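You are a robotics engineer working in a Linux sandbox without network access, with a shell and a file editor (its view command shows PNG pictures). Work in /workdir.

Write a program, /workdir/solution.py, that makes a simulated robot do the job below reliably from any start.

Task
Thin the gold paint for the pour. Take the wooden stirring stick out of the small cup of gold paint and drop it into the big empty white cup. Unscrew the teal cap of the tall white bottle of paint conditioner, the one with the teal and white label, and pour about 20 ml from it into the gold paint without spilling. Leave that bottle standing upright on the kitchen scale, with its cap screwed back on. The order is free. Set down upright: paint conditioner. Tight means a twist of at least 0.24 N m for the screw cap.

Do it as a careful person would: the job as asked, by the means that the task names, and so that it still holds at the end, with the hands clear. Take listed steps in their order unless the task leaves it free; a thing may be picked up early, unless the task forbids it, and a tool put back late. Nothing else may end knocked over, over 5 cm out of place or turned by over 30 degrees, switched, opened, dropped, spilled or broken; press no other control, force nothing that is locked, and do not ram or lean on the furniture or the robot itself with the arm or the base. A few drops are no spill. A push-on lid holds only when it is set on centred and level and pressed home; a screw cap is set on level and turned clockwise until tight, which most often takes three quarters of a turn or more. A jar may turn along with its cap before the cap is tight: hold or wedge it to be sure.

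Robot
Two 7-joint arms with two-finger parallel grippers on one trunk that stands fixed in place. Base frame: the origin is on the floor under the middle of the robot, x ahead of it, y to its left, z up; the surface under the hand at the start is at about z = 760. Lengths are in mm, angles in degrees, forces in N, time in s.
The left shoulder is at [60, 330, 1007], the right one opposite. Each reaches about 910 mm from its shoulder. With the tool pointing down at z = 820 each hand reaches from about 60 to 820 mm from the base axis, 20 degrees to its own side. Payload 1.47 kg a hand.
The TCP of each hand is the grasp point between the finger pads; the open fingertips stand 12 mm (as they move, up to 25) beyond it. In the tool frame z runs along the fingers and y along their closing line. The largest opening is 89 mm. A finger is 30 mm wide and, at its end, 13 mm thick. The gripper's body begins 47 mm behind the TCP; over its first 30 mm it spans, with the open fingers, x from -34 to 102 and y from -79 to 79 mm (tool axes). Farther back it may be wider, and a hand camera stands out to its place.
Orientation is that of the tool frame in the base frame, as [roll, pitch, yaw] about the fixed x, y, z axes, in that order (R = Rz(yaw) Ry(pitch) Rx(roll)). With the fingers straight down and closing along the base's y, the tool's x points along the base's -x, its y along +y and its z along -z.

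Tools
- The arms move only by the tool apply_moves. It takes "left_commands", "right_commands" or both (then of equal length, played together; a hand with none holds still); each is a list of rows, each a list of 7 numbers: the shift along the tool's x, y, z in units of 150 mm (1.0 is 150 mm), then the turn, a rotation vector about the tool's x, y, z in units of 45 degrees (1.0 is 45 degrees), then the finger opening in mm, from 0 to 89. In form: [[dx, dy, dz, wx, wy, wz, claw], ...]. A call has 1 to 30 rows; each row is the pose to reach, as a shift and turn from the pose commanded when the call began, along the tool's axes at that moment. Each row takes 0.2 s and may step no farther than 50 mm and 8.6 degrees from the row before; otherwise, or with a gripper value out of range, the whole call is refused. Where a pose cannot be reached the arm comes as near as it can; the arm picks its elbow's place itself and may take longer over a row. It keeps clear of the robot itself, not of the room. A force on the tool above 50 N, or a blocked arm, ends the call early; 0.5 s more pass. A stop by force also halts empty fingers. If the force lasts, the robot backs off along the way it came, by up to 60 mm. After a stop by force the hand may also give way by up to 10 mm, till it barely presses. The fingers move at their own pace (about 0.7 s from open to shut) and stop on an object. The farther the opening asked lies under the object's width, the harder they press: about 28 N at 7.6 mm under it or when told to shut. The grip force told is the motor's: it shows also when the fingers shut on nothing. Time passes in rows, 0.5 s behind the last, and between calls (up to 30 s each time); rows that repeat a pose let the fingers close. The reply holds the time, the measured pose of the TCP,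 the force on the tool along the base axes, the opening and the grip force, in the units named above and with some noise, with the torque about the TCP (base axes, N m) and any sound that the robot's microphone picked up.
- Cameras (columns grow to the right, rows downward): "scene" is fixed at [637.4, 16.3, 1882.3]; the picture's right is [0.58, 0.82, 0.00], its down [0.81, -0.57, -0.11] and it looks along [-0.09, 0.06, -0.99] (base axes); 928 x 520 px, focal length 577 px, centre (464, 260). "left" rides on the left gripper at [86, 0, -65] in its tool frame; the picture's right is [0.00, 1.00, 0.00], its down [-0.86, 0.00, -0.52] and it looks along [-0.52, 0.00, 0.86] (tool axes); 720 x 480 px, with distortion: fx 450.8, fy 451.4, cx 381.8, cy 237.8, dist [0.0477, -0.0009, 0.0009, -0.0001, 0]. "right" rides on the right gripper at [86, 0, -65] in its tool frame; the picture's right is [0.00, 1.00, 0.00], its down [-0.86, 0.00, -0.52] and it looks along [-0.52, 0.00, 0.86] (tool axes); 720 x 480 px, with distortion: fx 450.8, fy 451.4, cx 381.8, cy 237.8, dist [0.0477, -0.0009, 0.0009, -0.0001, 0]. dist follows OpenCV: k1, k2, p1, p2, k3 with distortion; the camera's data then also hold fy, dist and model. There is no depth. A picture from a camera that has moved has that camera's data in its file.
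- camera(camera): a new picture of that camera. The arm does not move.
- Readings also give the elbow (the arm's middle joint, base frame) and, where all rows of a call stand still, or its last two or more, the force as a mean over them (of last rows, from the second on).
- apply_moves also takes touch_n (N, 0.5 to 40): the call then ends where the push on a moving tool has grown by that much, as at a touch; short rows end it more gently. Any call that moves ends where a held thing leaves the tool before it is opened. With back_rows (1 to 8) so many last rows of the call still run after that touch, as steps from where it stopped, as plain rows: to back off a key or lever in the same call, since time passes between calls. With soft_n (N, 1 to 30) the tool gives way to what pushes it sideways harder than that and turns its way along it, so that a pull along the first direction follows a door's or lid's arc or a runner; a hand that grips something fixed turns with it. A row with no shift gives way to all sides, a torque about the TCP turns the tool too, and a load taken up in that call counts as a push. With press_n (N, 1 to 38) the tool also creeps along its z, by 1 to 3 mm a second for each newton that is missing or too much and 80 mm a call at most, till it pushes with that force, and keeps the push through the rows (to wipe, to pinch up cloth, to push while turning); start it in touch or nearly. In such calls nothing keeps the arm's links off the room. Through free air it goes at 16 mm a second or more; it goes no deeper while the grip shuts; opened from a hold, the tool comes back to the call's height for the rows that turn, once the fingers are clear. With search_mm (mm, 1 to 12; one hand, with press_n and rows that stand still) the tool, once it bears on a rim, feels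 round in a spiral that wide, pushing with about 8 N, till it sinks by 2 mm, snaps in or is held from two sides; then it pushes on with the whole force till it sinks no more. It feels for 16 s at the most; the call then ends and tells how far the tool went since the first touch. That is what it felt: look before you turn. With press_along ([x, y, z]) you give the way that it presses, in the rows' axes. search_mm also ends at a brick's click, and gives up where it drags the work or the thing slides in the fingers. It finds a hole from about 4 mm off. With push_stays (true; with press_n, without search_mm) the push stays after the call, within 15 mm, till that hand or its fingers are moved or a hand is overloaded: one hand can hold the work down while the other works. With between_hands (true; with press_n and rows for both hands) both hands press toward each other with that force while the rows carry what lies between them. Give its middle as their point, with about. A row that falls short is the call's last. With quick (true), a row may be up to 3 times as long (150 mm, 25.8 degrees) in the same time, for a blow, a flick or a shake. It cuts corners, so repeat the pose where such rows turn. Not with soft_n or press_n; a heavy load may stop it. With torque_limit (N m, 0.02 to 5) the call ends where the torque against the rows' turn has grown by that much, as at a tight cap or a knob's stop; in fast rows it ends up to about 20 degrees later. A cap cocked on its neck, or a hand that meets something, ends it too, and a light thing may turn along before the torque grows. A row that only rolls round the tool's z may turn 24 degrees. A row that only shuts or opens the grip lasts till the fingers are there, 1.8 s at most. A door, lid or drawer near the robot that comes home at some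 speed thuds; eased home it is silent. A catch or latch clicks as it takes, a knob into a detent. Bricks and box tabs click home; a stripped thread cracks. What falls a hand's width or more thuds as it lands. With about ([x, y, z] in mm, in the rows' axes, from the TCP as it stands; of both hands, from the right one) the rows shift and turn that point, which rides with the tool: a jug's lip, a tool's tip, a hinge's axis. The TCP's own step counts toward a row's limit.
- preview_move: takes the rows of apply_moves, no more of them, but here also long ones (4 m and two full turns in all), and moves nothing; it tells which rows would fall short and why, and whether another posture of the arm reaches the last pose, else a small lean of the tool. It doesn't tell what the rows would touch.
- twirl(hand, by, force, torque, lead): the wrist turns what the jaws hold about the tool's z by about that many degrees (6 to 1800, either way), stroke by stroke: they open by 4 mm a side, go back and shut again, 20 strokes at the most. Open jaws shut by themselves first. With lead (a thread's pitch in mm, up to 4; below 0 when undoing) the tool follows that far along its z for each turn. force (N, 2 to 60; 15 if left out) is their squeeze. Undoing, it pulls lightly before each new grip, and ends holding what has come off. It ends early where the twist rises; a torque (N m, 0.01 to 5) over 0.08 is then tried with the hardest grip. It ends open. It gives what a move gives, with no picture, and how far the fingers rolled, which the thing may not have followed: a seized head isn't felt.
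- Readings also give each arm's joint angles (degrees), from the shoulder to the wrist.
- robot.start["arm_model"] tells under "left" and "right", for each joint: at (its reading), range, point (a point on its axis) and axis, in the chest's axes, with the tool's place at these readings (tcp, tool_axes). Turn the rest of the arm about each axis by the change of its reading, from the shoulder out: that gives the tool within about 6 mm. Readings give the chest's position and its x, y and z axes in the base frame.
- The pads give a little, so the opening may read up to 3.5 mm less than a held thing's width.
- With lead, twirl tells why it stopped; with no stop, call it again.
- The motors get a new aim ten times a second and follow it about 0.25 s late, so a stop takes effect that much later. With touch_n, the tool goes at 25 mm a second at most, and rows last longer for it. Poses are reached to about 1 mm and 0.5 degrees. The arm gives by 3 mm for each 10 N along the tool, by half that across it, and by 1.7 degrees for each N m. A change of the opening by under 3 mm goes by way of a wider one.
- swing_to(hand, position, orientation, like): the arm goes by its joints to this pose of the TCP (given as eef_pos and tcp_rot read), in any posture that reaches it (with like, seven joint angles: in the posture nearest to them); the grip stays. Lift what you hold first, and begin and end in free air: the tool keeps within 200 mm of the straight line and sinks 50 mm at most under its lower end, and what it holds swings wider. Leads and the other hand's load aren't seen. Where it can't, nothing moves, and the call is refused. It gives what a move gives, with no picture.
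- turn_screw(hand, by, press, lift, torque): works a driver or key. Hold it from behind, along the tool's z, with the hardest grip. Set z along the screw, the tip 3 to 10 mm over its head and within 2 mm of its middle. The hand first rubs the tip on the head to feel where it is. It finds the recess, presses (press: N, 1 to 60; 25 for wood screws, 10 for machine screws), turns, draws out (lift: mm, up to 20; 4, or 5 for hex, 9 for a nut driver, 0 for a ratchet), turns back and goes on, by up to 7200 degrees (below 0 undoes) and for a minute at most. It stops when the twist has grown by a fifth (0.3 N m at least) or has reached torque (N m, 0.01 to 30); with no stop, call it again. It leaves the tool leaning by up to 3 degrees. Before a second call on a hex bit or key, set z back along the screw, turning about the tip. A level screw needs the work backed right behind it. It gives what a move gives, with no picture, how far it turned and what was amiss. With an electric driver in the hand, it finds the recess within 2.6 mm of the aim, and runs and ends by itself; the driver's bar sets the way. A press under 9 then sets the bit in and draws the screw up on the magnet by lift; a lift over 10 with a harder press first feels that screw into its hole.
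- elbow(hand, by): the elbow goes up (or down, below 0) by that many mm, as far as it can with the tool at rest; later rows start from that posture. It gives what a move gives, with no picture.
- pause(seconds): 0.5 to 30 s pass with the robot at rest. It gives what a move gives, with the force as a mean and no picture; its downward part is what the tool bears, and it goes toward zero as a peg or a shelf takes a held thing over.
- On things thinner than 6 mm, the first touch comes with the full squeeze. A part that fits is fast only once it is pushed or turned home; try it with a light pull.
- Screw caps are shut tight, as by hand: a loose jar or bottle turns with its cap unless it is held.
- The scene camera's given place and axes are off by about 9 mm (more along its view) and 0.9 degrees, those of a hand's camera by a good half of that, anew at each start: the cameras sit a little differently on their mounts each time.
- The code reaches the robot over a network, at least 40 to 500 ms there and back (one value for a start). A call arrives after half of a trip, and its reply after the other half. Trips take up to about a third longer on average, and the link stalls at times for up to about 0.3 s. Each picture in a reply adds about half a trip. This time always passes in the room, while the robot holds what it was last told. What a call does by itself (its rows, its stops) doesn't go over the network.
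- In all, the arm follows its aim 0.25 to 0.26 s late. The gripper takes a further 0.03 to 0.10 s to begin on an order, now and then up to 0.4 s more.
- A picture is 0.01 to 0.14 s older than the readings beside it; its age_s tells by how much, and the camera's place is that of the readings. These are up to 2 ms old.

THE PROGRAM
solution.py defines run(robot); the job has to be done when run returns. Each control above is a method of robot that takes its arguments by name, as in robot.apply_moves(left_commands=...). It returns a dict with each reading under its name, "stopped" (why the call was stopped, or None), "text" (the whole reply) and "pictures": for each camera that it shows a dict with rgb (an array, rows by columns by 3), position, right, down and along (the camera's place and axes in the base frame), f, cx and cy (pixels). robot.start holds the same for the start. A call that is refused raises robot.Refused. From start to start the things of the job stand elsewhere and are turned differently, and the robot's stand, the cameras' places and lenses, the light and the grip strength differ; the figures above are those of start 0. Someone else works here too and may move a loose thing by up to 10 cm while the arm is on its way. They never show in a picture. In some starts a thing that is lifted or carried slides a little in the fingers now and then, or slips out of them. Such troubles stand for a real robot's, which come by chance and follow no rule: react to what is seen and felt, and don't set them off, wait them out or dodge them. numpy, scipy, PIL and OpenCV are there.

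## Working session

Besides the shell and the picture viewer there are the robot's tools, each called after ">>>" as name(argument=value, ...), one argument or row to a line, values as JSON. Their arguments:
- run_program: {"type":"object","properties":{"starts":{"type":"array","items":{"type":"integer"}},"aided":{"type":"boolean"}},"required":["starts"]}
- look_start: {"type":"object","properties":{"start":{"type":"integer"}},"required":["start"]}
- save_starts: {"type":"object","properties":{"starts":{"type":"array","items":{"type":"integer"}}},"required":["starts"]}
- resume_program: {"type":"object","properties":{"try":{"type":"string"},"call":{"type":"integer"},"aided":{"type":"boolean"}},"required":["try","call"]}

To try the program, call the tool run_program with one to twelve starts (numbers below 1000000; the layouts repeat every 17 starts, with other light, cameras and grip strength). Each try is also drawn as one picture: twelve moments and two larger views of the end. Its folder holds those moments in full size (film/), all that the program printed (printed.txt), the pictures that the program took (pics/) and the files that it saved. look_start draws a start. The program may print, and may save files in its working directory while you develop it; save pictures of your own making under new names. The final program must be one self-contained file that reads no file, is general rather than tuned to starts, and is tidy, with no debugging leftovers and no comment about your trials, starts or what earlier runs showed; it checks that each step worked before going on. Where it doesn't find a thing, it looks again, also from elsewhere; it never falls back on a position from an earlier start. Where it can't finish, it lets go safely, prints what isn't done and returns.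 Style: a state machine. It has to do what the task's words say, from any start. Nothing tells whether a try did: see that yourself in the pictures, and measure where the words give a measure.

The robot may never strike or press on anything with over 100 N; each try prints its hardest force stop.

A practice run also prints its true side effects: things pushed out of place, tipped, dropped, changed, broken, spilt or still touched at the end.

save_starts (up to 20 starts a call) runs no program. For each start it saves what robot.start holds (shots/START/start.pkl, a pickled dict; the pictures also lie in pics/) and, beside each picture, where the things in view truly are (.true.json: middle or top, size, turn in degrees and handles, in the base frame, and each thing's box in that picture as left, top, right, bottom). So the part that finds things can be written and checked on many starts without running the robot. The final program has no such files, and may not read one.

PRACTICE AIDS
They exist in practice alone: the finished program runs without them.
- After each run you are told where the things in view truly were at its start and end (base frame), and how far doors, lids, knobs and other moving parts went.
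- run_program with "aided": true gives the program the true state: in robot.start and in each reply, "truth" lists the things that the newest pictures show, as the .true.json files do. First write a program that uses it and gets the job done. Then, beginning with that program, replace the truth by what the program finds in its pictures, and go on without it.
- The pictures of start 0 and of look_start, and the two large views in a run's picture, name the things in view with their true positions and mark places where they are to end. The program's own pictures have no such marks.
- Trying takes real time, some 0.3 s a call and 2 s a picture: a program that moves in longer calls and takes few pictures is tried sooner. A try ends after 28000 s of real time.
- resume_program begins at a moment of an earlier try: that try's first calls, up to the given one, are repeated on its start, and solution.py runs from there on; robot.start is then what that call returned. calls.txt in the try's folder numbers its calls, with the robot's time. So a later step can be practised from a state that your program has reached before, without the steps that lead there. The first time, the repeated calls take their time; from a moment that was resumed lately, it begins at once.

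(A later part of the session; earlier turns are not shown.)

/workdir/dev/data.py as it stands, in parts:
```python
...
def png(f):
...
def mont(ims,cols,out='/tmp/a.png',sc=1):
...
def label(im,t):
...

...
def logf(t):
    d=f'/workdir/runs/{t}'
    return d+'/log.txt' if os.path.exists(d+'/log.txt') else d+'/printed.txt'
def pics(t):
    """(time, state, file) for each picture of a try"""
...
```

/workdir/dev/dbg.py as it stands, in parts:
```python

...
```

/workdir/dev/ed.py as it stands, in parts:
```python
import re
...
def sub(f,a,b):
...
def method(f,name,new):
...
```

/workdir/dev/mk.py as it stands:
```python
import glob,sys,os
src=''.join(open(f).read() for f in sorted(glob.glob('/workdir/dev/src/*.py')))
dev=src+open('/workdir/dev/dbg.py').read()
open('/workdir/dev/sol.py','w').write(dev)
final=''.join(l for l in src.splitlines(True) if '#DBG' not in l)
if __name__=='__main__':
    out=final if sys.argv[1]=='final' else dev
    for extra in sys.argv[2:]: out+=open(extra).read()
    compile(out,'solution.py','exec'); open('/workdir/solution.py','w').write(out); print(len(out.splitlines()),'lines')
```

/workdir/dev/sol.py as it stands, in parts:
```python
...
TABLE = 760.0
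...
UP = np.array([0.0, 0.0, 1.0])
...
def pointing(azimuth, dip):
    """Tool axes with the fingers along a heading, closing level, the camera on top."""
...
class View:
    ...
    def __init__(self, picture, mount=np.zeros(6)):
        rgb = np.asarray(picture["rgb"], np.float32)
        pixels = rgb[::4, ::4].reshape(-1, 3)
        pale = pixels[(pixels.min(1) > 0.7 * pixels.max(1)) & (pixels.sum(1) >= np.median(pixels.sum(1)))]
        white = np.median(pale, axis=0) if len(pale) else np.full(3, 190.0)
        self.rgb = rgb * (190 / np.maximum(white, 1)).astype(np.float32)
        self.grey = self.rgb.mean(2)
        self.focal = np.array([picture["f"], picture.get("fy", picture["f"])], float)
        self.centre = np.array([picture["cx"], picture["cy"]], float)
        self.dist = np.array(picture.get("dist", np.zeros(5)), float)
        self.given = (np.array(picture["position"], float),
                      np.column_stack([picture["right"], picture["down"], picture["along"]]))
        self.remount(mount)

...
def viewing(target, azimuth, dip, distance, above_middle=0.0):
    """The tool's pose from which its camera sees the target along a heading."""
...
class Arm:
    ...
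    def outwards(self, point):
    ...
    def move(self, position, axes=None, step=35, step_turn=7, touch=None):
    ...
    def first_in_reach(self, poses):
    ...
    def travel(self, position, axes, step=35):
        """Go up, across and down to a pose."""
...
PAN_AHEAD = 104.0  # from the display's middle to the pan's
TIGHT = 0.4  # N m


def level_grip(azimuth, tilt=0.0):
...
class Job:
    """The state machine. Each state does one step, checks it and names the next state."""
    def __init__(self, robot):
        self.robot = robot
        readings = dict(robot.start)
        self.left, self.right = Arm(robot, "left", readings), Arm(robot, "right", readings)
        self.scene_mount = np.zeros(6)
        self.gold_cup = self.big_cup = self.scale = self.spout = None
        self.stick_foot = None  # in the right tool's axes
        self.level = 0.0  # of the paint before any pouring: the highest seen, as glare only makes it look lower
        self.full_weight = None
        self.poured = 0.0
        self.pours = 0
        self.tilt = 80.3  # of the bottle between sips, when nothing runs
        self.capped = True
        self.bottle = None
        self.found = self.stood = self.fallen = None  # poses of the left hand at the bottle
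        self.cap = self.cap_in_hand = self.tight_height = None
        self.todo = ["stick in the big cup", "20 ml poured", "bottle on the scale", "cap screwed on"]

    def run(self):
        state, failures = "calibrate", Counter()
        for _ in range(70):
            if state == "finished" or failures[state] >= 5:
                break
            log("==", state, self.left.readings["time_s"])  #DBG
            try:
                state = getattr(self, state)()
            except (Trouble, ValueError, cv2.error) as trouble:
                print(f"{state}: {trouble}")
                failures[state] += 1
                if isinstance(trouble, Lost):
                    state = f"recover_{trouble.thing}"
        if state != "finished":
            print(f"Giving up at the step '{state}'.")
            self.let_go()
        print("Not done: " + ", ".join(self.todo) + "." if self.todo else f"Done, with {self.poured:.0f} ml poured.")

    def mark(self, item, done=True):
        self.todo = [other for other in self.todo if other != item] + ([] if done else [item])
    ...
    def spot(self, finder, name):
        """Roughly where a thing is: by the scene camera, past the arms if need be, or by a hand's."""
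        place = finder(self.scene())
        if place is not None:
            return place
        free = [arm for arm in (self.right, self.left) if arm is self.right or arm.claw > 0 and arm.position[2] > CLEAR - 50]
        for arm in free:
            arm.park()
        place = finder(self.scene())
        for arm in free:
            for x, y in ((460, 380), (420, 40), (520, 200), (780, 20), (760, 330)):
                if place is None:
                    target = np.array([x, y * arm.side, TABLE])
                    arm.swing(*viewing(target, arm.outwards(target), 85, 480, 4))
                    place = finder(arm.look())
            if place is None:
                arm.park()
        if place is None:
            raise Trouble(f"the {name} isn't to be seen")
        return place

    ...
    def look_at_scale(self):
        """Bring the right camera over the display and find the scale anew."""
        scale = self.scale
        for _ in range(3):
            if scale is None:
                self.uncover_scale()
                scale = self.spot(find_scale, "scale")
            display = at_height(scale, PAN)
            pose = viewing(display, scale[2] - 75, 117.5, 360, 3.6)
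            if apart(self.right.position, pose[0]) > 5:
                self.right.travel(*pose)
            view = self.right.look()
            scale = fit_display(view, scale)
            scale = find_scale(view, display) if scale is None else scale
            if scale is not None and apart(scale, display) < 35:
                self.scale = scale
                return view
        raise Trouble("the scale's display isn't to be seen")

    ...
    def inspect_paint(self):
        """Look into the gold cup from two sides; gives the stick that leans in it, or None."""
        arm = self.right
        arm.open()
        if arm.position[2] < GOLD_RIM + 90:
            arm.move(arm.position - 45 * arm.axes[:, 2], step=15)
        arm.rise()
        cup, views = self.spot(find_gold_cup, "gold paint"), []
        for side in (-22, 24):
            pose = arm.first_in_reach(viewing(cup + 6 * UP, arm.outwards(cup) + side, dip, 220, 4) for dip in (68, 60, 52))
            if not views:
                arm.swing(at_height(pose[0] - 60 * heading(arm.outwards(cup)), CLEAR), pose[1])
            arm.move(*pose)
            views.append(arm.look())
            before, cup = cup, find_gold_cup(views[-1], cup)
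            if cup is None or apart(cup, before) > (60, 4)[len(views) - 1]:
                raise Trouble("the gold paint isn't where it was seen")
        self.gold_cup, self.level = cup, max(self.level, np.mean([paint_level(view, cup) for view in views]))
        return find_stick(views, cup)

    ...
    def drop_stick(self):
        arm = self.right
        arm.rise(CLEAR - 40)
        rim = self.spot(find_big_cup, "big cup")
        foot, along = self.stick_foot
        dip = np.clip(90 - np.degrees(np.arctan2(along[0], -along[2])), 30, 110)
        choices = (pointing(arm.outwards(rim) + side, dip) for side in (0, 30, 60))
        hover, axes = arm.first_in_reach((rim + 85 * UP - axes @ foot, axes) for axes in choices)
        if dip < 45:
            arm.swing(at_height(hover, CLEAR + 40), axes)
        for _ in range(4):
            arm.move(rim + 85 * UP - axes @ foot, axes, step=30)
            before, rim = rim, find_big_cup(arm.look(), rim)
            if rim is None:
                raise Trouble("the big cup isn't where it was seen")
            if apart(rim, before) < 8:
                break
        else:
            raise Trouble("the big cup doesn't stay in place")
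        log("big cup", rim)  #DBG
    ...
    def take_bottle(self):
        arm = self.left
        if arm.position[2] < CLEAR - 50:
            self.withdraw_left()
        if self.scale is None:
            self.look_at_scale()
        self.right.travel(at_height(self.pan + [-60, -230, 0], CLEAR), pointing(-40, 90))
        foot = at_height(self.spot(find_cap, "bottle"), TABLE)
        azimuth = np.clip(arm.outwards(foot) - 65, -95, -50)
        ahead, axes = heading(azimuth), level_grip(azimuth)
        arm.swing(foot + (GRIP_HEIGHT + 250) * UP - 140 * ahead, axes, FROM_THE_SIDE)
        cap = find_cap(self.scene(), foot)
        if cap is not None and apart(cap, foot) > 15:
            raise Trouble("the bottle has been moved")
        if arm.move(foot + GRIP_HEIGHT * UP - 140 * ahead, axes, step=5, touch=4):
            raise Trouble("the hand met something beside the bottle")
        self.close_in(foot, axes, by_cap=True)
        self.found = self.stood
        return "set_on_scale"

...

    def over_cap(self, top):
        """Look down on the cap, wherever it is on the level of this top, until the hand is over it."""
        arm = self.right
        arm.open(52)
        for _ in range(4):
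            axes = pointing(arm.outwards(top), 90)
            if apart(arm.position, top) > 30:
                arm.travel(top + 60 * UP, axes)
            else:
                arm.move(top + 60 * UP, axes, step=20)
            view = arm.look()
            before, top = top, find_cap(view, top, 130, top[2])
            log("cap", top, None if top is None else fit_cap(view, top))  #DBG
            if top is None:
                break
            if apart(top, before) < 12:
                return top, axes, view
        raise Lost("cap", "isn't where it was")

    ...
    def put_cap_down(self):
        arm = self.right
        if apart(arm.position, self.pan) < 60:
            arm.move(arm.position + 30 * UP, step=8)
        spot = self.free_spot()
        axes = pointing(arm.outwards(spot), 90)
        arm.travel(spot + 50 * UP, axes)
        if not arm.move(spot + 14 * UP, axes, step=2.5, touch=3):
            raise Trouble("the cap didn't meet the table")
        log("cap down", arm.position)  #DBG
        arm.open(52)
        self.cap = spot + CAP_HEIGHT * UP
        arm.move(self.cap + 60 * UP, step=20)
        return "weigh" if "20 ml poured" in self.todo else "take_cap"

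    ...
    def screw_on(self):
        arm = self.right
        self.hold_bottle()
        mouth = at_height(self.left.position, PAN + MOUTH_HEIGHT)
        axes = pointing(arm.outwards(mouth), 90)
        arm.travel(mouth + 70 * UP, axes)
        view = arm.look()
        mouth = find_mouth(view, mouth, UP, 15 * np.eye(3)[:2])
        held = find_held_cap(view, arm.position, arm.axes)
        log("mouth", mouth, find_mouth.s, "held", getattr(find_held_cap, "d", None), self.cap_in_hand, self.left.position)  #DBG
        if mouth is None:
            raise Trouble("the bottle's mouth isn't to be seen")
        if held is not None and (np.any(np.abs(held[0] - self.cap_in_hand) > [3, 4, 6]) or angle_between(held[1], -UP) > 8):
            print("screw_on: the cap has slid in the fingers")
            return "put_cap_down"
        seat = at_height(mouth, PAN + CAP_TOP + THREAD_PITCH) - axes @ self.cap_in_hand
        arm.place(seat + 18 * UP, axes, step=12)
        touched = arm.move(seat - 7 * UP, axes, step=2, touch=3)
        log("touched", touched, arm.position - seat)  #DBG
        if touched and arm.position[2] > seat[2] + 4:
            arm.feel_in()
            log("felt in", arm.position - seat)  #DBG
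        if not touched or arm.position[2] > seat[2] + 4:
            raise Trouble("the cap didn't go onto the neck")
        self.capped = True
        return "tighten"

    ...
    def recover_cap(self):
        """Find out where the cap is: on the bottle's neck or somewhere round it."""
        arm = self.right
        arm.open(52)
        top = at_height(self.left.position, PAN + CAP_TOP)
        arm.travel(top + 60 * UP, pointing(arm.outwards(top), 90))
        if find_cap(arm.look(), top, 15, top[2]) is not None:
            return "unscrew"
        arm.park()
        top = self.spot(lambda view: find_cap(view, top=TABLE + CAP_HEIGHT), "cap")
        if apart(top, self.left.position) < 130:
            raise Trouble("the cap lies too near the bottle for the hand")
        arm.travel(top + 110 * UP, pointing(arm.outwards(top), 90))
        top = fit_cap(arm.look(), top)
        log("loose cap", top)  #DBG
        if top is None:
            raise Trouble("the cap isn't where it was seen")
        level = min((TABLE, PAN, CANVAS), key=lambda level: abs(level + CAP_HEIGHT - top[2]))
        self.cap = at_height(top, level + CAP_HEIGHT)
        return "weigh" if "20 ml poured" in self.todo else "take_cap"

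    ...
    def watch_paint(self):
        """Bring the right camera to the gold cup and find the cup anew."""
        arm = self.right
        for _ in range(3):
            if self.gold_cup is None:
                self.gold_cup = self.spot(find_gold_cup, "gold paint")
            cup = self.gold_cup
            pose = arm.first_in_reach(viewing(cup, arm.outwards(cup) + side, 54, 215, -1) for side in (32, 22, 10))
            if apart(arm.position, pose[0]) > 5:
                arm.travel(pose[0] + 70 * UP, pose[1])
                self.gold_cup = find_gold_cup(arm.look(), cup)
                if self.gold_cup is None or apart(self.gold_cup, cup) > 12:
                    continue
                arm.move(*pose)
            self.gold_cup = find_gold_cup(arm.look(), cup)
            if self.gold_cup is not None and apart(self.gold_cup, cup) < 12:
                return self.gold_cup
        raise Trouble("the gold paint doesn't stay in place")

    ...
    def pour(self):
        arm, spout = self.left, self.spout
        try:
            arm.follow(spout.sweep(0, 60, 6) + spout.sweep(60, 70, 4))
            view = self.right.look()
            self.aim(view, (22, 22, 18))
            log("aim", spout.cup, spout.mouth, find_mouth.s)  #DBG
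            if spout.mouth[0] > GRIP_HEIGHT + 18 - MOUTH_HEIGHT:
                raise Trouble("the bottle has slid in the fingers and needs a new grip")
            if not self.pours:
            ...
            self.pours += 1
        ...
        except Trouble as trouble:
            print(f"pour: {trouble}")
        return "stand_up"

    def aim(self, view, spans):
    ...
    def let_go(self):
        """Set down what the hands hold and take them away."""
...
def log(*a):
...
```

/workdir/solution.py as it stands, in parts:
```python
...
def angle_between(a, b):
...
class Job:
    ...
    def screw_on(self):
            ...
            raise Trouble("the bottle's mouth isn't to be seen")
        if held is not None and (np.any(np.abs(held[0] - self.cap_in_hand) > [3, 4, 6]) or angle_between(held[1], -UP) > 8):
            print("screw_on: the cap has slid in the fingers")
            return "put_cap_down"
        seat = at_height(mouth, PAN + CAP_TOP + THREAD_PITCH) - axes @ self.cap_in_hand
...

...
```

View /tmp/a.png

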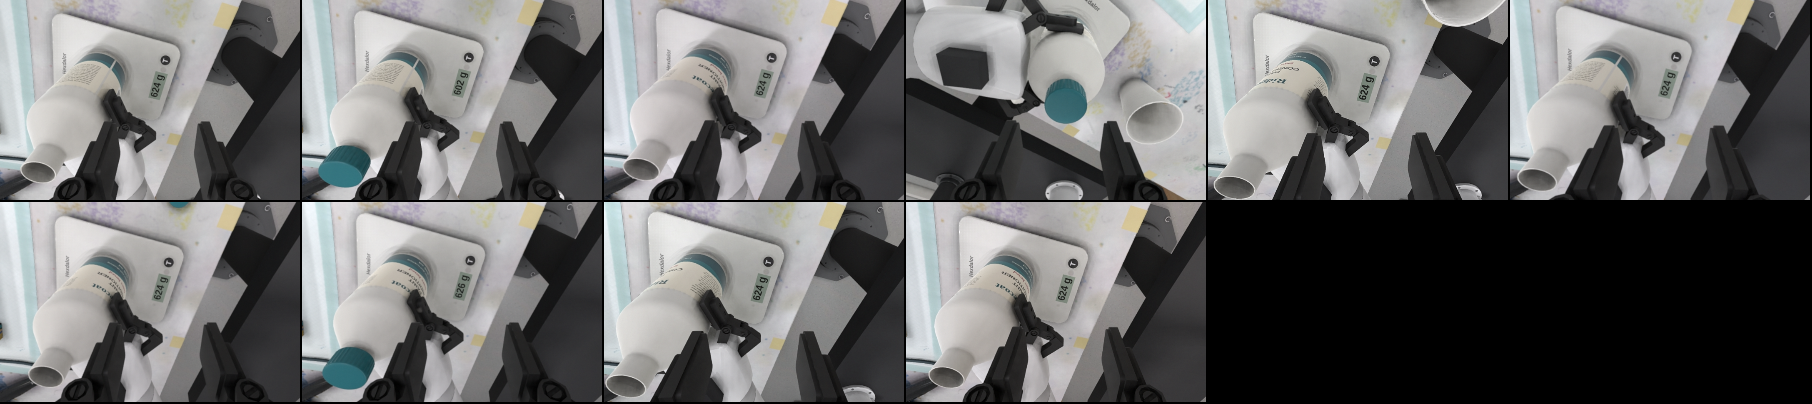

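```bash
cd /workdir/dev; cat > p6.py <<'E'
from ed import *
method(D,'run','''    def run(self):
        state = "calibrate"
        for _ in range(70):
            if state == "finished" or self.failures[state] >= len(ASIDE):
                break
            log("==", state, self.left.readings["time_s"])  #DBG
            self.aside = ASIDE[self.failures[state]]
            try:
                state = getattr(self, state)()
            except (Trouble, ValueError, cv2.error) as trouble:
                print(f"{state}: {trouble}")
                self.failures[state] += 1
                if isinstance(trouble, Lost):
                    state = f"recover_{trouble.thing}"
        if state != "finished":
            print(f"Giving up at the step '{state}'.")
            self.let_go()
        print("Not done: " + ", ".join(self.todo) + "." if self.todo else f"Done, with {self.poured:.0f} ml poured.")
''')
sub(D,"TIGHT = 0.4  # N m\n","TIGHT = 0.4  # N m\nASIDE = (0, 1, -1, 2, -2)  # each attempt at a step looks from another place\n")
sub(D,"        self.scene_mount = np.zeros(6)\n","        self.failures, self.aside = Counter(), 0\n        self.scene_mount = np.zeros(6)\n")
sub(D,"target = np.array([x, y * arm.side, TABLE])","target = np.array([x + 20 * self.aside, y * arm.side, TABLE])")
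sub(D,"viewing(display, scale[2] - 75, 117.5, 360, 3.6)","viewing(display, scale[2] - 75 + 7 * self.aside, 117.5, 360, 3.6)")
sub(D,"        for side in (-22, 24):\n","        for side in np.array([-22, 24]) + 8 * self.aside:\n")
sub(D,'''        hover, axes = arm.first_in_reach((rim + 85 * UP - axes @ foot, axes) for axes in choices)
''','''        above = (85 + 20 * abs(self.aside)) * UP
        hover, axes = arm.first_in_reach((rim + above - axes @ foot, axes) for axes in choices)
''')
sub(D,"arm.move(rim + 85 * UP - axes @ foot, axes, step=30)","arm.move(rim + above - axes @ foot, axes, step=30)")
sub(D,"np.clip(arm.outwards(foot) - 65, -95, -50)","np.clip(arm.outwards(foot) - 65 + 5 * self.aside, -95, -50)")
sub(D,'''    def over_cap(self, top):''','''    def downwards(self, point):
        """The right tool's axes for work on the cap at a point."""
        return pointing(self.right.outwards(point) + 10 * self.aside, 90)

    def over_cap(self, top):''')
sub(D,"            axes = pointing(arm.outwards(top), 90)\n","            axes = self.downwards(top)\n")
sub(D,"        axes = pointing(arm.outwards(spot), 90)\n","        axes = self.downwards(spot)\n")
sub(D,'''        axes = pointing(arm.outwards(mouth), 90)
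        arm.travel(mouth + 70 * UP, axes)
''','''        axes = self.downwards(mouth)
        back = 15 + 8 * abs(self.aside)  # so that the held cap doesn't hide the mouth
        arm.travel(mouth + 70 * UP - back * axes[:, 0], axes)
''')
sub(D,"arm.travel(top + 60 * UP, pointing(arm.outwards(top), 90))","arm.travel(top + 75 * UP, self.downwards(top))")
sub(D,"arm.travel(top + 110 * UP, pointing(arm.outwards(top), 90))","arm.travel(top + 110 * UP, self.downwards(top))")
sub(D,'''            pose = arm.first_in_reach(viewing(cup, arm.outwards(cup) + side, 54, 215, -1) for side in (32, 22, 10))
''','''            azimuth = arm.outwards(cup) - 4 * self.aside
            pose = arm.first_in_reach(viewing(cup, azimuth + side, 54, 215, -1) for side in (32, 22, 10))
''')
sub(D,'''            print(f"pour: {trouble}")
''','''            print(f"pour: {trouble}")
            self.failures["carry_to_paint"] += 1
''')
E
python3 p6.py; python3 mk.py final; python3 lint.py
cat > x_aside.py <<'E'

def run(robot):
    global ASIDE
    k=(2,-2)[int(abs(robot.start['left_eef_pos'][0])*10)%2]; print('ASIDE',k); ASIDE=(k,0,1,-1,-k)
    with warnings.catch_warnings():
        warnings.simplefilter("ignore")
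        Job(robot).run()
E
python3 mk.py dev x_aside.py
```

```text
1530 lines
undefined set()
unused defs {'recover_cap', 'recover_bottle', 'recover_stick'}
unused names {'_'}
unused attrs set()
unknown attrs set()
longest line 129
1593 lines
```

>>> run_program(
  starts=[404,412,413,414,415,416,420,422],
)

```text
start 404: the program ran to its end; ended at 432 s after 259 calls; force stops 0; side effects: none; picture: runs/031_start404/film.png
truly, at the start (base frame, mm): gold stirring stick middle [810.0, -28.0, 852.0], turned -145.0 degrees; big cup middle [442.0, -358.0, 819.0], turned 25.0 degrees; paint conditioner bottle middle [378.0, 172.0, 869.0], turned -148.0 degrees; gold paint cup middle [824.0, -18.0, 829.0], turned -90.0 degrees; kitchen scale pan top [488.0, -80.0, 778.0], turned -90.0 degrees; screw cap middle [378.0, 172.0, 973.0], turned -148.0 degrees; kitchen scale tare button middle [384.0, -135.0, 779.0], slid to -0.0 (shut 0.0, open 2.0); kitchen scale middle [470.0, -80.0, 769.0], turned -90.0 degrees
truly, at the end (base frame, mm): gold stirring stick middle [438.0, -357.0, 821.0], turned 177.0 degrees; big cup middle [442.0, -358.0, 819.0], turned 25.0 degrees; paint conditioner bottle middle [487.0, -82.0, 887.0], turned -115.0 degrees; gold paint cup middle [824.0, -18.0, 829.0], turned -90.0 degrees; screw cap middle [487.0, -82.0, 991.0], turned -120.0 degrees; kitchen scale tare button middle [384.0, -135.0, 779.0], slid to -0.0 (shut 0.0, open 2.0); kitchen scale middle [470.0, -80.0, 769.0], turned -90.0 degrees
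truly, parts that move: kitchen scale tare button slides from 0 (shut) to 2 (open) mm: -0 at the start, -0 to -0 on the way, -0 at the end; gold paint flip lid turns from 0 (shut) to 150 (open) degrees: -0 at the start, -0 to -0 on the way, -0 at the end; hair dryer switch slides from 0 (shut) to 20 (open) mm: -0 at the start, -0 to -0 on the way, -0 at the end
ASIDE -2
grams [624, 624]
after V 16.9
grams [606, 606]
felt in [-0.1 -0.7 -0.6]
grams [610, 610]
Done, with 18 ml poured.

start 412: the program ran to its end; ended at 413 s after 265 calls; force stops 0; side effects: none; picture: runs/031_start412/film.png
truly, at the start (base frame, mm): gold stirring stick middle [810.0, 23.0, 852.0], turned -145.0 degrees; big cup middle [557.0, -330.0, 819.0], turned -179.0 degrees; paint conditioner bottle middle [375.0, 260.0, 869.0], turned -146.0 degrees; gold paint cup middle [824.0, 32.0, 829.0], turned -90.0 degrees; kitchen scale pan top [488.0, -30.0, 778.0], turned -90.0 degrees; screw cap middle [375.0, 260.0, 973.0], turned -146.0 degrees; kitchen scale tare button middle [384.0, -85.0, 779.0], slid to -0.0 (shut 0.0, open 2.0); kitchen scale middle [470.0, -30.0, 769.0], turned -90.0 degrees
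truly, at the end (base frame, mm): gold stirring stick middle [575.0, -330.0, 817.0], turned -7.0 degrees; big cup middle [557.0, -330.0, 819.0], turned -179.0 degrees; paint conditioner bottle middle [489.0, -29.0, 887.0], turned -142.0 degrees; gold paint cup middle [824.0, 32.0, 829.0], turned -90.0 degrees; screw cap middle [489.0, -29.0, 991.0], turned -139.0 degrees; kitchen scale tare button middle [384.0, -85.0, 779.0], slid to -0.0 (shut 0.0, open 2.0); kitchen scale middle [470.0, -30.0, 769.0], turned -90.0 degrees
truly, parts that move: kitchen scale tare button slides from 0 (shut) to 2 (open) mm: -0 at the start, -0 to -0 on the way, -0 at the end; gold paint flip lid turns from 0 (shut) to 150 (open) degrees: -0 at the start, -0 to -0 on the way, -0 at the end; hair dryer switch slides from 0 (shut) to 20 (open) mm: -0 at the start, -0 to -0 on the way, -0 at the end
ASIDE 2
grams [624, 624]
after V 18.7
grams [603, 603]
felt in [-0.3  1.5  0.1]
grams [607, 607]
Done, with 21 ml poured.

start 413: the program ran to its end; ended at 499 s after 290 calls; force stops 0; side effects: none; picture: runs/031_start413/film.png
truly, at the start (base frame, mm): gold stirring stick middle [760.0, 22.0, 852.0], turned -145.0 degrees; big cup middle [438.0, -271.0, 819.0], turned 146.0 degrees; paint conditioner bottle middle [339.0, 156.0, 869.0], turned -44.0 degrees; gold paint cup middle [774.0, 32.0, 829.0], turned -90.0 degrees; kitchen scale pan top [438.0, -30.0, 778.0], turned -90.0 degrees; screw cap middle [339.0, 156.0, 973.0], turned -44.0 degrees; kitchen scale tare button middle [334.0, -85.0, 779.0], slid to -0.0 (shut 0.0, open 2.0); kitchen scale middle [420.0, -30.0, 769.0], turned -90.0 degrees
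truly, at the end (base frame, mm): gold stirring stick middle [438.0, -270.0, 821.0], turned -171.0 degrees; big cup middle [438.0, -271.0, 819.0], turned 146.0 degrees; paint conditioner bottle middle [439.0, -27.0, 887.0], turned -20.0 degrees; gold paint cup middle [774.0, 32.0, 829.0], turned -90.0 degrees; screw cap middle [439.0, -27.0, 991.0], turned -21.0 degrees; kitchen scale tare button middle [334.0, -85.0, 779.0], slid to -0.0 (shut 0.0, open 2.0); kitchen scale middle [420.0, -30.0, 769.0], turned -90.0 degrees
truly, parts that move: kitchen scale tare button slides from 0 (shut) to 2 (open) mm: -0 at the start, -0 to -0 on the way, -0 at the end; gold paint flip lid turns from 0 (shut) to 150 (open) degrees: -0 at the start, -0 to -0 on the way, -0 at the end; hair dryer switch slides from 0 (shut) to 20 (open) mm: -0 at the start, -0 to -0 on the way, -0 at the end
ASIDE 2
grams [624, 624]
after V 19.8
grams [602, 602]
screw_on: the cap has slid in the fingers
felt in [ 0.5  0.9 -2. ]
grams [607, 607]
Done, with 22 ml poured.

start 414: the program ran to its end; ended at 439 s after 259 calls; force stops 0; side effects: none; picture: runs/031_start414/film.png
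truly, at the start (base frame, mm): gold stirring stick middle [810.0, 22.0, 852.0], turned -145.0 degrees; big cup middle [566.0, -343.0, 819.0], turned 62.0 degrees; paint conditioner bottle middle [339.0, 163.0, 869.0], turned 123.0 degrees; gold paint cup middle [824.0, 32.0, 829.0], turned -90.0 degrees; kitchen scale pan top [488.0, -30.0, 778.0], turned -90.0 degrees; screw cap middle [339.0, 163.0, 973.0], turned 123.0 degrees; kitchen scale tare button middle [384.0, -85.0, 779.0], slid to -0.0 (shut 0.0, open 2.0); kitchen scale middle [470.0, -30.0, 769.0], turned -90.0 degrees
truly, at the end (base frame, mm): gold stirring stick middle [583.0, -340.0, 817.0], turned -1.0 degrees; big cup middle [566.0, -343.0, 819.0], turned 62.0 degrees; paint conditioner bottle middle [485.0, -29.0, 887.0], turned 147.0 degrees; gold paint cup middle [824.0, 32.0, 829.0], turned -90.0 degrees; screw cap middle [485.0, -29.0, 991.0], turned 150.0 degrees; kitchen scale tare button middle [384.0, -85.0, 779.0], slid to -0.0 (shut 0.0, open 2.0); kitchen scale middle [470.0, -30.0, 769.0], turned -90.0 degrees
truly, parts that move: kitchen scale tare button slides from 0 (shut) to 2 (open) mm: -0 at the start, -0 to -0 on the way, -0 at the end; gold paint flip lid turns from 0 (shut) to 150 (open) degrees: -0 at the start, -0 to -0 on the way, -0 at the end; hair dryer switch slides from 0 (shut) to 20 (open) mm: -0 at the start, -0 to -0 on the way, -0 at the end
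ASIDE 2
grams [624, 624]
after V 19.2
grams [603, 603]
grams [607, 607]
Done, with 21 ml poured.

start 415: the program ran to its end; ended at 429 s after 255 calls; force stops 0; side effects: none; picture: runs/031_start415/film.png
truly, at the start (base frame, mm): gold stirring stick middle [860.0, 23.0, 852.0], turned -145.0 degrees; big cup middle [602.0, -368.0, 819.0], turned 20.0 degrees; paint conditioner bottle middle [541.0, 209.0, 869.0], turned 178.0 degrees; gold paint cup middle [874.0, 32.0, 829.0], turned -90.0 degrees; kitchen scale pan top [538.0, -30.0, 778.0], turned -90.0 degrees; screw cap middle [541.0, 209.0, 973.0], turned 178.0 degrees; kitchen scale tare button middle [434.0, -85.0, 779.0], slid to -0.0 (shut 0.0, open 2.0); kitchen scale middle [520.0, -30.0, 769.0], turned -90.0 degrees
truly, at the end (base frame, mm): gold stirring stick middle [603.0, -369.0, 821.0], turned 1.0 degrees; big cup middle [602.0, -368.0, 819.0], turned 20.0 degrees; paint conditioner bottle middle [538.0, -28.0, 887.0], turned -154.0 degrees; gold paint cup middle [874.0, 32.0, 829.0], turned -90.0 degrees; screw cap middle [538.0, -28.0, 991.0], turned 26.0 degrees; kitchen scale tare button middle [434.0, -85.0, 779.0], slid to -0.0 (shut 0.0, open 2.0); kitchen scale middle [520.0, -30.0, 769.0], turned -90.0 degrees
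truly, parts that move: kitchen scale tare button slides from 0 (shut) to 2 (open) mm: -0 at the start, -0 to -0 on the way, -0 at the end; gold paint flip lid turns from 0 (shut) to 150 (open) degrees: -0 at the start, -0 to -0 on the way, -0 at the end; hair dryer switch slides from 0 (shut) to 20 (open) mm: -0 at the start, -0 to -0 on the way, -0 at the end
ASIDE -2
grams [624, 624]
after V 18.2
grams [604, 604]
grams [608, 608]
Done, with 20 ml poured.

start 416: the program ran to its end; ended at 500 s after 250 calls; force stops 0; side effects: none; picture: runs/031_start416/film.png
truly, at the start (base frame, mm): gold stirring stick middle [810.0, 72.0, 852.0], turned -145.0 degrees; big cup middle [503.0, -326.0, 819.0], turned -7.0 degrees; paint conditioner bottle middle [367.0, 233.0, 869.0], turned -69.0 degrees; gold paint cup middle [824.0, 82.0, 829.0], turned -90.0 degrees; kitchen scale pan top [488.0, 20.0, 778.0], turned -90.0 degrees; screw cap middle [367.0, 233.0, 973.0], turned -69.0 degrees; kitchen scale tare button middle [384.0, -35.0, 779.0], slid to -0.0 (shut 0.0, open 2.0); kitchen scale middle [470.0, 20.0, 769.0], turned -90.0 degrees
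truly, at the end (base frame, mm): gold stirring stick middle [500.0, -328.0, 821.0], turned -138.0 degrees; big cup middle [503.0, -326.0, 819.0], turned -7.0 degrees; paint conditioner bottle middle [487.0, 20.0, 887.0], turned -54.0 degrees; gold paint cup middle [824.0, 82.0, 829.0], turned -90.0 degrees; screw cap middle [487.0, 20.0, 991.0], turned -53.0 degrees; kitchen scale tare button middle [384.0, -35.0, 779.0], slid to -0.0 (shut 0.0, open 2.0); kitchen scale middle [470.0, 20.0, 769.0], turned -90.0 degrees
truly, parts that move: kitchen scale tare button slides from 0 (shut) to 2 (open) mm: -0 at the start, -0 to -0 on the way, -0 at the end; gold paint flip lid turns from 0 (shut) to 150 (open) degrees: -0 at the start, -0 to -0 on the way, -0 at the end; hair dryer switch slides from 0 (shut) to 20 (open) mm: -0 at the start, -0 to -0 on the way, -0 at the end
ASIDE 2
grams [624, 624]
after V 18.0
grams [605, 605]
felt in [ 0.8 -0.3  0.4]
grams [609, 609]
Done, with 19 ml poured.

start 420: the program ran to its end; ended at 415 s after 261 calls; force stops 0; side effects: none; picture: runs/031_start420/film.png
truly, at the start (base frame, mm): gold stirring stick middle [860.0, 22.0, 852.0], turned -145.0 degrees; big cup middle [484.0, -251.0, 819.0], turned -134.0 degrees; paint conditioner bottle middle [545.0, 171.0, 869.0], turned 127.0 degrees; gold paint cup middle [874.0, 32.0, 829.0], turned -90.0 degrees; kitchen scale pan top [538.0, -30.0, 778.0], turned -90.0 degrees; screw cap middle [545.0, 171.0, 973.0], turned 127.0 degrees; kitchen scale tare button middle [434.0, -85.0, 779.0], slid to -0.0 (shut 0.0, open 2.0)
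truly, at the end (base frame, mm): gold stirring stick middle [484.0, -254.0, 821.0], turned 22.0 degrees; big cup middle [484.0, -251.0, 819.0], turned -134.0 degrees; paint conditioner bottle middle [540.0, -25.0, 887.0], turned 136.0 degrees; gold paint cup middle [874.0, 30.0, 829.0], turned -90.0 degrees; screw cap middle [540.0, -25.0, 991.0], turned 140.0 degrees; kitchen scale tare button middle [434.0, -85.0, 779.0], slid to -0.0 (shut 0.0, open 2.0); kitchen scale middle [520.0, -30.0, 769.0], turned -90.0 degrees
truly, parts that move: kitchen scale tare button slides from 0 (shut) to 2 (open) mm: -0 at the start, -0 to -0 on the way, -0 at the end; gold paint flip lid turns from 0 (shut) to 150 (open) degrees: -0 at the start, -0 to -0 on the way, -0 at the end; hair dryer switch slides from 0 (shut) to 20 (open) mm: -0 at the start, -0 to -0 on the way, -0 at the end
ASIDE 2
grams [624, 624]
after V 17.8
grams [604, 604]
felt in [-0.   1.2  0. ]
grams [608, 608]
Done, with 20 ml poured.

start 422: the program ran to its end; ended at 518 s after 264 calls; force stops 0; side effects: none; picture: runs/031_start422/film.png
truly, at the start (base frame, mm): gold stirring stick middle [860.0, 72.0, 852.0], turned -145.0 degrees; big cup middle [590.0, -133.0, 819.0], turned -103.0 degrees; paint conditioner bottle middle [443.0, 420.0, 869.0], turned -79.0 degrees; gold paint cup middle [874.0, 82.0, 829.0], turned -90.0 degrees; kitchen scale pan top [538.0, 20.0, 778.0], turned -90.0 degrees; screw cap middle [443.0, 420.0, 973.0], turned -79.0 degrees; small cup middle [665.0, -475.0, 789.0], turned -90.0 degrees; small cup middle [700.0, -560.0, 789.0], turned -90.0 degrees
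truly, at the end (base frame, mm): gold stirring stick middle [607.0, -127.0, 817.0], turned 24.0 degrees; big cup middle [590.0, -133.0, 819.0], turned -103.0 degrees; paint conditioner bottle middle [538.0, 20.0, 887.0], turned -70.0 degrees; gold paint cup middle [874.0, 82.0, 829.0], turned -90.0 degrees; screw cap middle [538.0, 20.0, 991.0], turned -69.0 degrees; kitchen scale tare button middle [434.0, -35.0, 779.0], slid to -0.0 (shut 0.0, open 2.0); kitchen scale middle [520.0, 20.0, 769.0], turned -90.0 degrees
truly, parts that move: kitchen scale tare button slides from 0 (shut) to 2 (open) mm: -0 at the start, -0 to -0 on the way, -0 at the end; gold paint flip lid turns from 0 (shut) to 150 (open) degrees: -0 at the start, -0 to -0 on the way, -0 at the end; hair dryer switch slides from 0 (shut) to 20 (open) mm: -0 at the start, -0 to -0 on the way, -0 at the end
ASIDE -2
grams [625, 625]
after V 17.8
grams [605, 605]
felt in [-0.  -1.1  0.3]
grams [609, 609]
Done, with 20 ml poured.
```

```bash
cd /workdir/runs; grep "^mouth\|^touched\|^scene" 031_*/log.txt | sed 's/np.float32//; s/\/log.txt//' | cut -c1-190; cd ../dev; cat > t54.py <<'E'
from data import *
t='031_start413'
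ims=[label(png(f)['rgb'][110:420,270:540],'%.0f %s'%(tm,s)) for tm,s,f in pics(t) if s in('take_cap','screw_on') and f.endswith('right.png')]
ims+=[label(png([f for tm,s,f in pics('031_start404') if s=='screw_on'][0])['rgb'][110:420,270:540],'404')]
mont(ims,6)
E
python3 t54.py
```

```text
031_start404:scene (array([12., -6.]), (0.8256304))
031_start404:mouth [485.9 -81.7 997. ] 0.98166513 held (array([ 1.5, -0.6,  4. ,  2.5]), 1.1204219807290157) [-0.4 -0.   6.9] [486.2 -81.4 905.8]
031_start404:touched True [-0.6 -0.  11. ]
031_start412:scene (array([12.,  4.]), (0.7737294))
031_start412:mouth [489.6 -30.8 997. ] 0.9443531 held (array([-0.6,  1. ,  5.5,  1. ]), 0.6486863696893407) [-0.1 -0.   6.6] [490.1 -31.3 907.7]
031_start412:touched True [-1.1 -0.5 10.9]
031_start413:scene (array([-6., 14.]), (0.8543725))
031_start413:mouth [440.1 -25.8 997. ] 0.96863925 held (array([-0.8,  0.4,  1.5,  1.1]), 1.002834341989196) [-1.5  0.   7.7] [440.3 -29.3 906.8]
031_start413:mouth [440.1 -25.9 997. ] 0.9734827 held (array([0.8, 0.4, 5.7, 0.5]), 0.5865500438950433) [0.4 0.  8.5] [440.4 -29.3 906.8]
031_start413:touched True [0.2 1.  8.8]
031_start414:scene (array([-4.,  2.]), (0.84924316))
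031_start414:mouth [485.4 -28.7 997. ] 0.9849369 held (array([-0. , -0.1,  8.6,  1.3]), 0.8868851655809064) [-0.   0.   7.9] [485.5 -28.5 904.5]
031_start414:touched True [-0.4 -0.5  0.3]
031_start415:scene (array([14.,  8.]), (0.5149375))
031_start415:mouth [539.2 -27.6 997. ] 0.94664943 held (array([ 2.3, -0.3,  4.6, -0.1]), 0.6299311605507668) [0.3 0.  7.3] [538.5 -28.4 906.3]
031_start415:touched True [ 0.  -0.1  0.2]
031_start416:scene (array([22., -8.]), (0.8075955))
031_start416:mouth [486.3  20.3 997. ] 0.9474252 held (array([ 0.9, -0.6,  5.3,  2.2]), 1.1005645899937344) [-0.2  0.   7.5] [487.3  20.5 906.5]
031_start416:touched True [ 0.1 -0.  10.4]
031_start420:scene (array([-6.,  8.]), (0.50097233))
031_start420:mouth [540.6 -26.  997. ] 0.9518341 held (array([-0.1,  0.8,  5.8,  1.4]), 0.964674355579033) [ 0.1 -0.   7.9] [542.1 -28.6 906.1]
031_start420:touched True [ 0.1 -0.9 10.9]
031_start422:scene (array([-16.,  10.]), (0.7952214))
031_start422:mouth [536.6  20.1 997. ] 0.9796711 held (array([ 1.7, -0.7,  6.6,  0.8]), 1.1703162478580624) [ 0.5 -0.   7.8] [537.9  20.2 906.8]
031_start422:touched True [ 0.1 -0.1 10.8]
```

View /tmp/a.png

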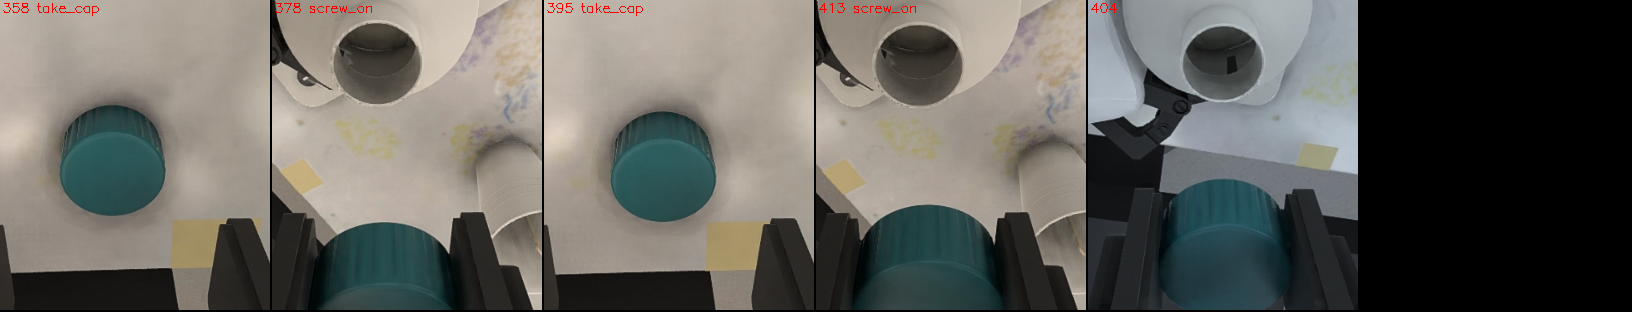

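```bash
cd /workdir/dev; cat > p7.py <<'E'
from ed import *
sub(D,'''        if held is not None and (np.any(np.abs(held[0] - self.cap_in_hand) > [3, 4, 6]) or angle_between(held[1], -UP) > 8):
            print("screw_on: the cap has slid in the fingers")
''','''        slid = held is not None and (np.any(np.abs(held[0] - self.cap_in_hand) > [3, 4, 6]) or angle_between(held[1], -UP) > 8)
        if slid and self.failures["screw_on"] < 3:
            print("screw_on: the cap has slid in the fingers")
            self.failures["screw_on"] += 1
''')
E
python3 p7.py; python3 mk.py final; python3 lint.py; cp -r src src_v7; grep -c "DBG\|STALE" ../solution.py; md5sum ../solution.py
```

```text
1532 lines
undefined set()
unused defs {'recover_stick', 'recover_cap', 'recover_bottle'}
unused names {'_'}
unused attrs set()
unknown attrs set()
longest line 129
0
19fb735c2d4b147c1b2dba7c3e3a2afc  ../solution.py
```

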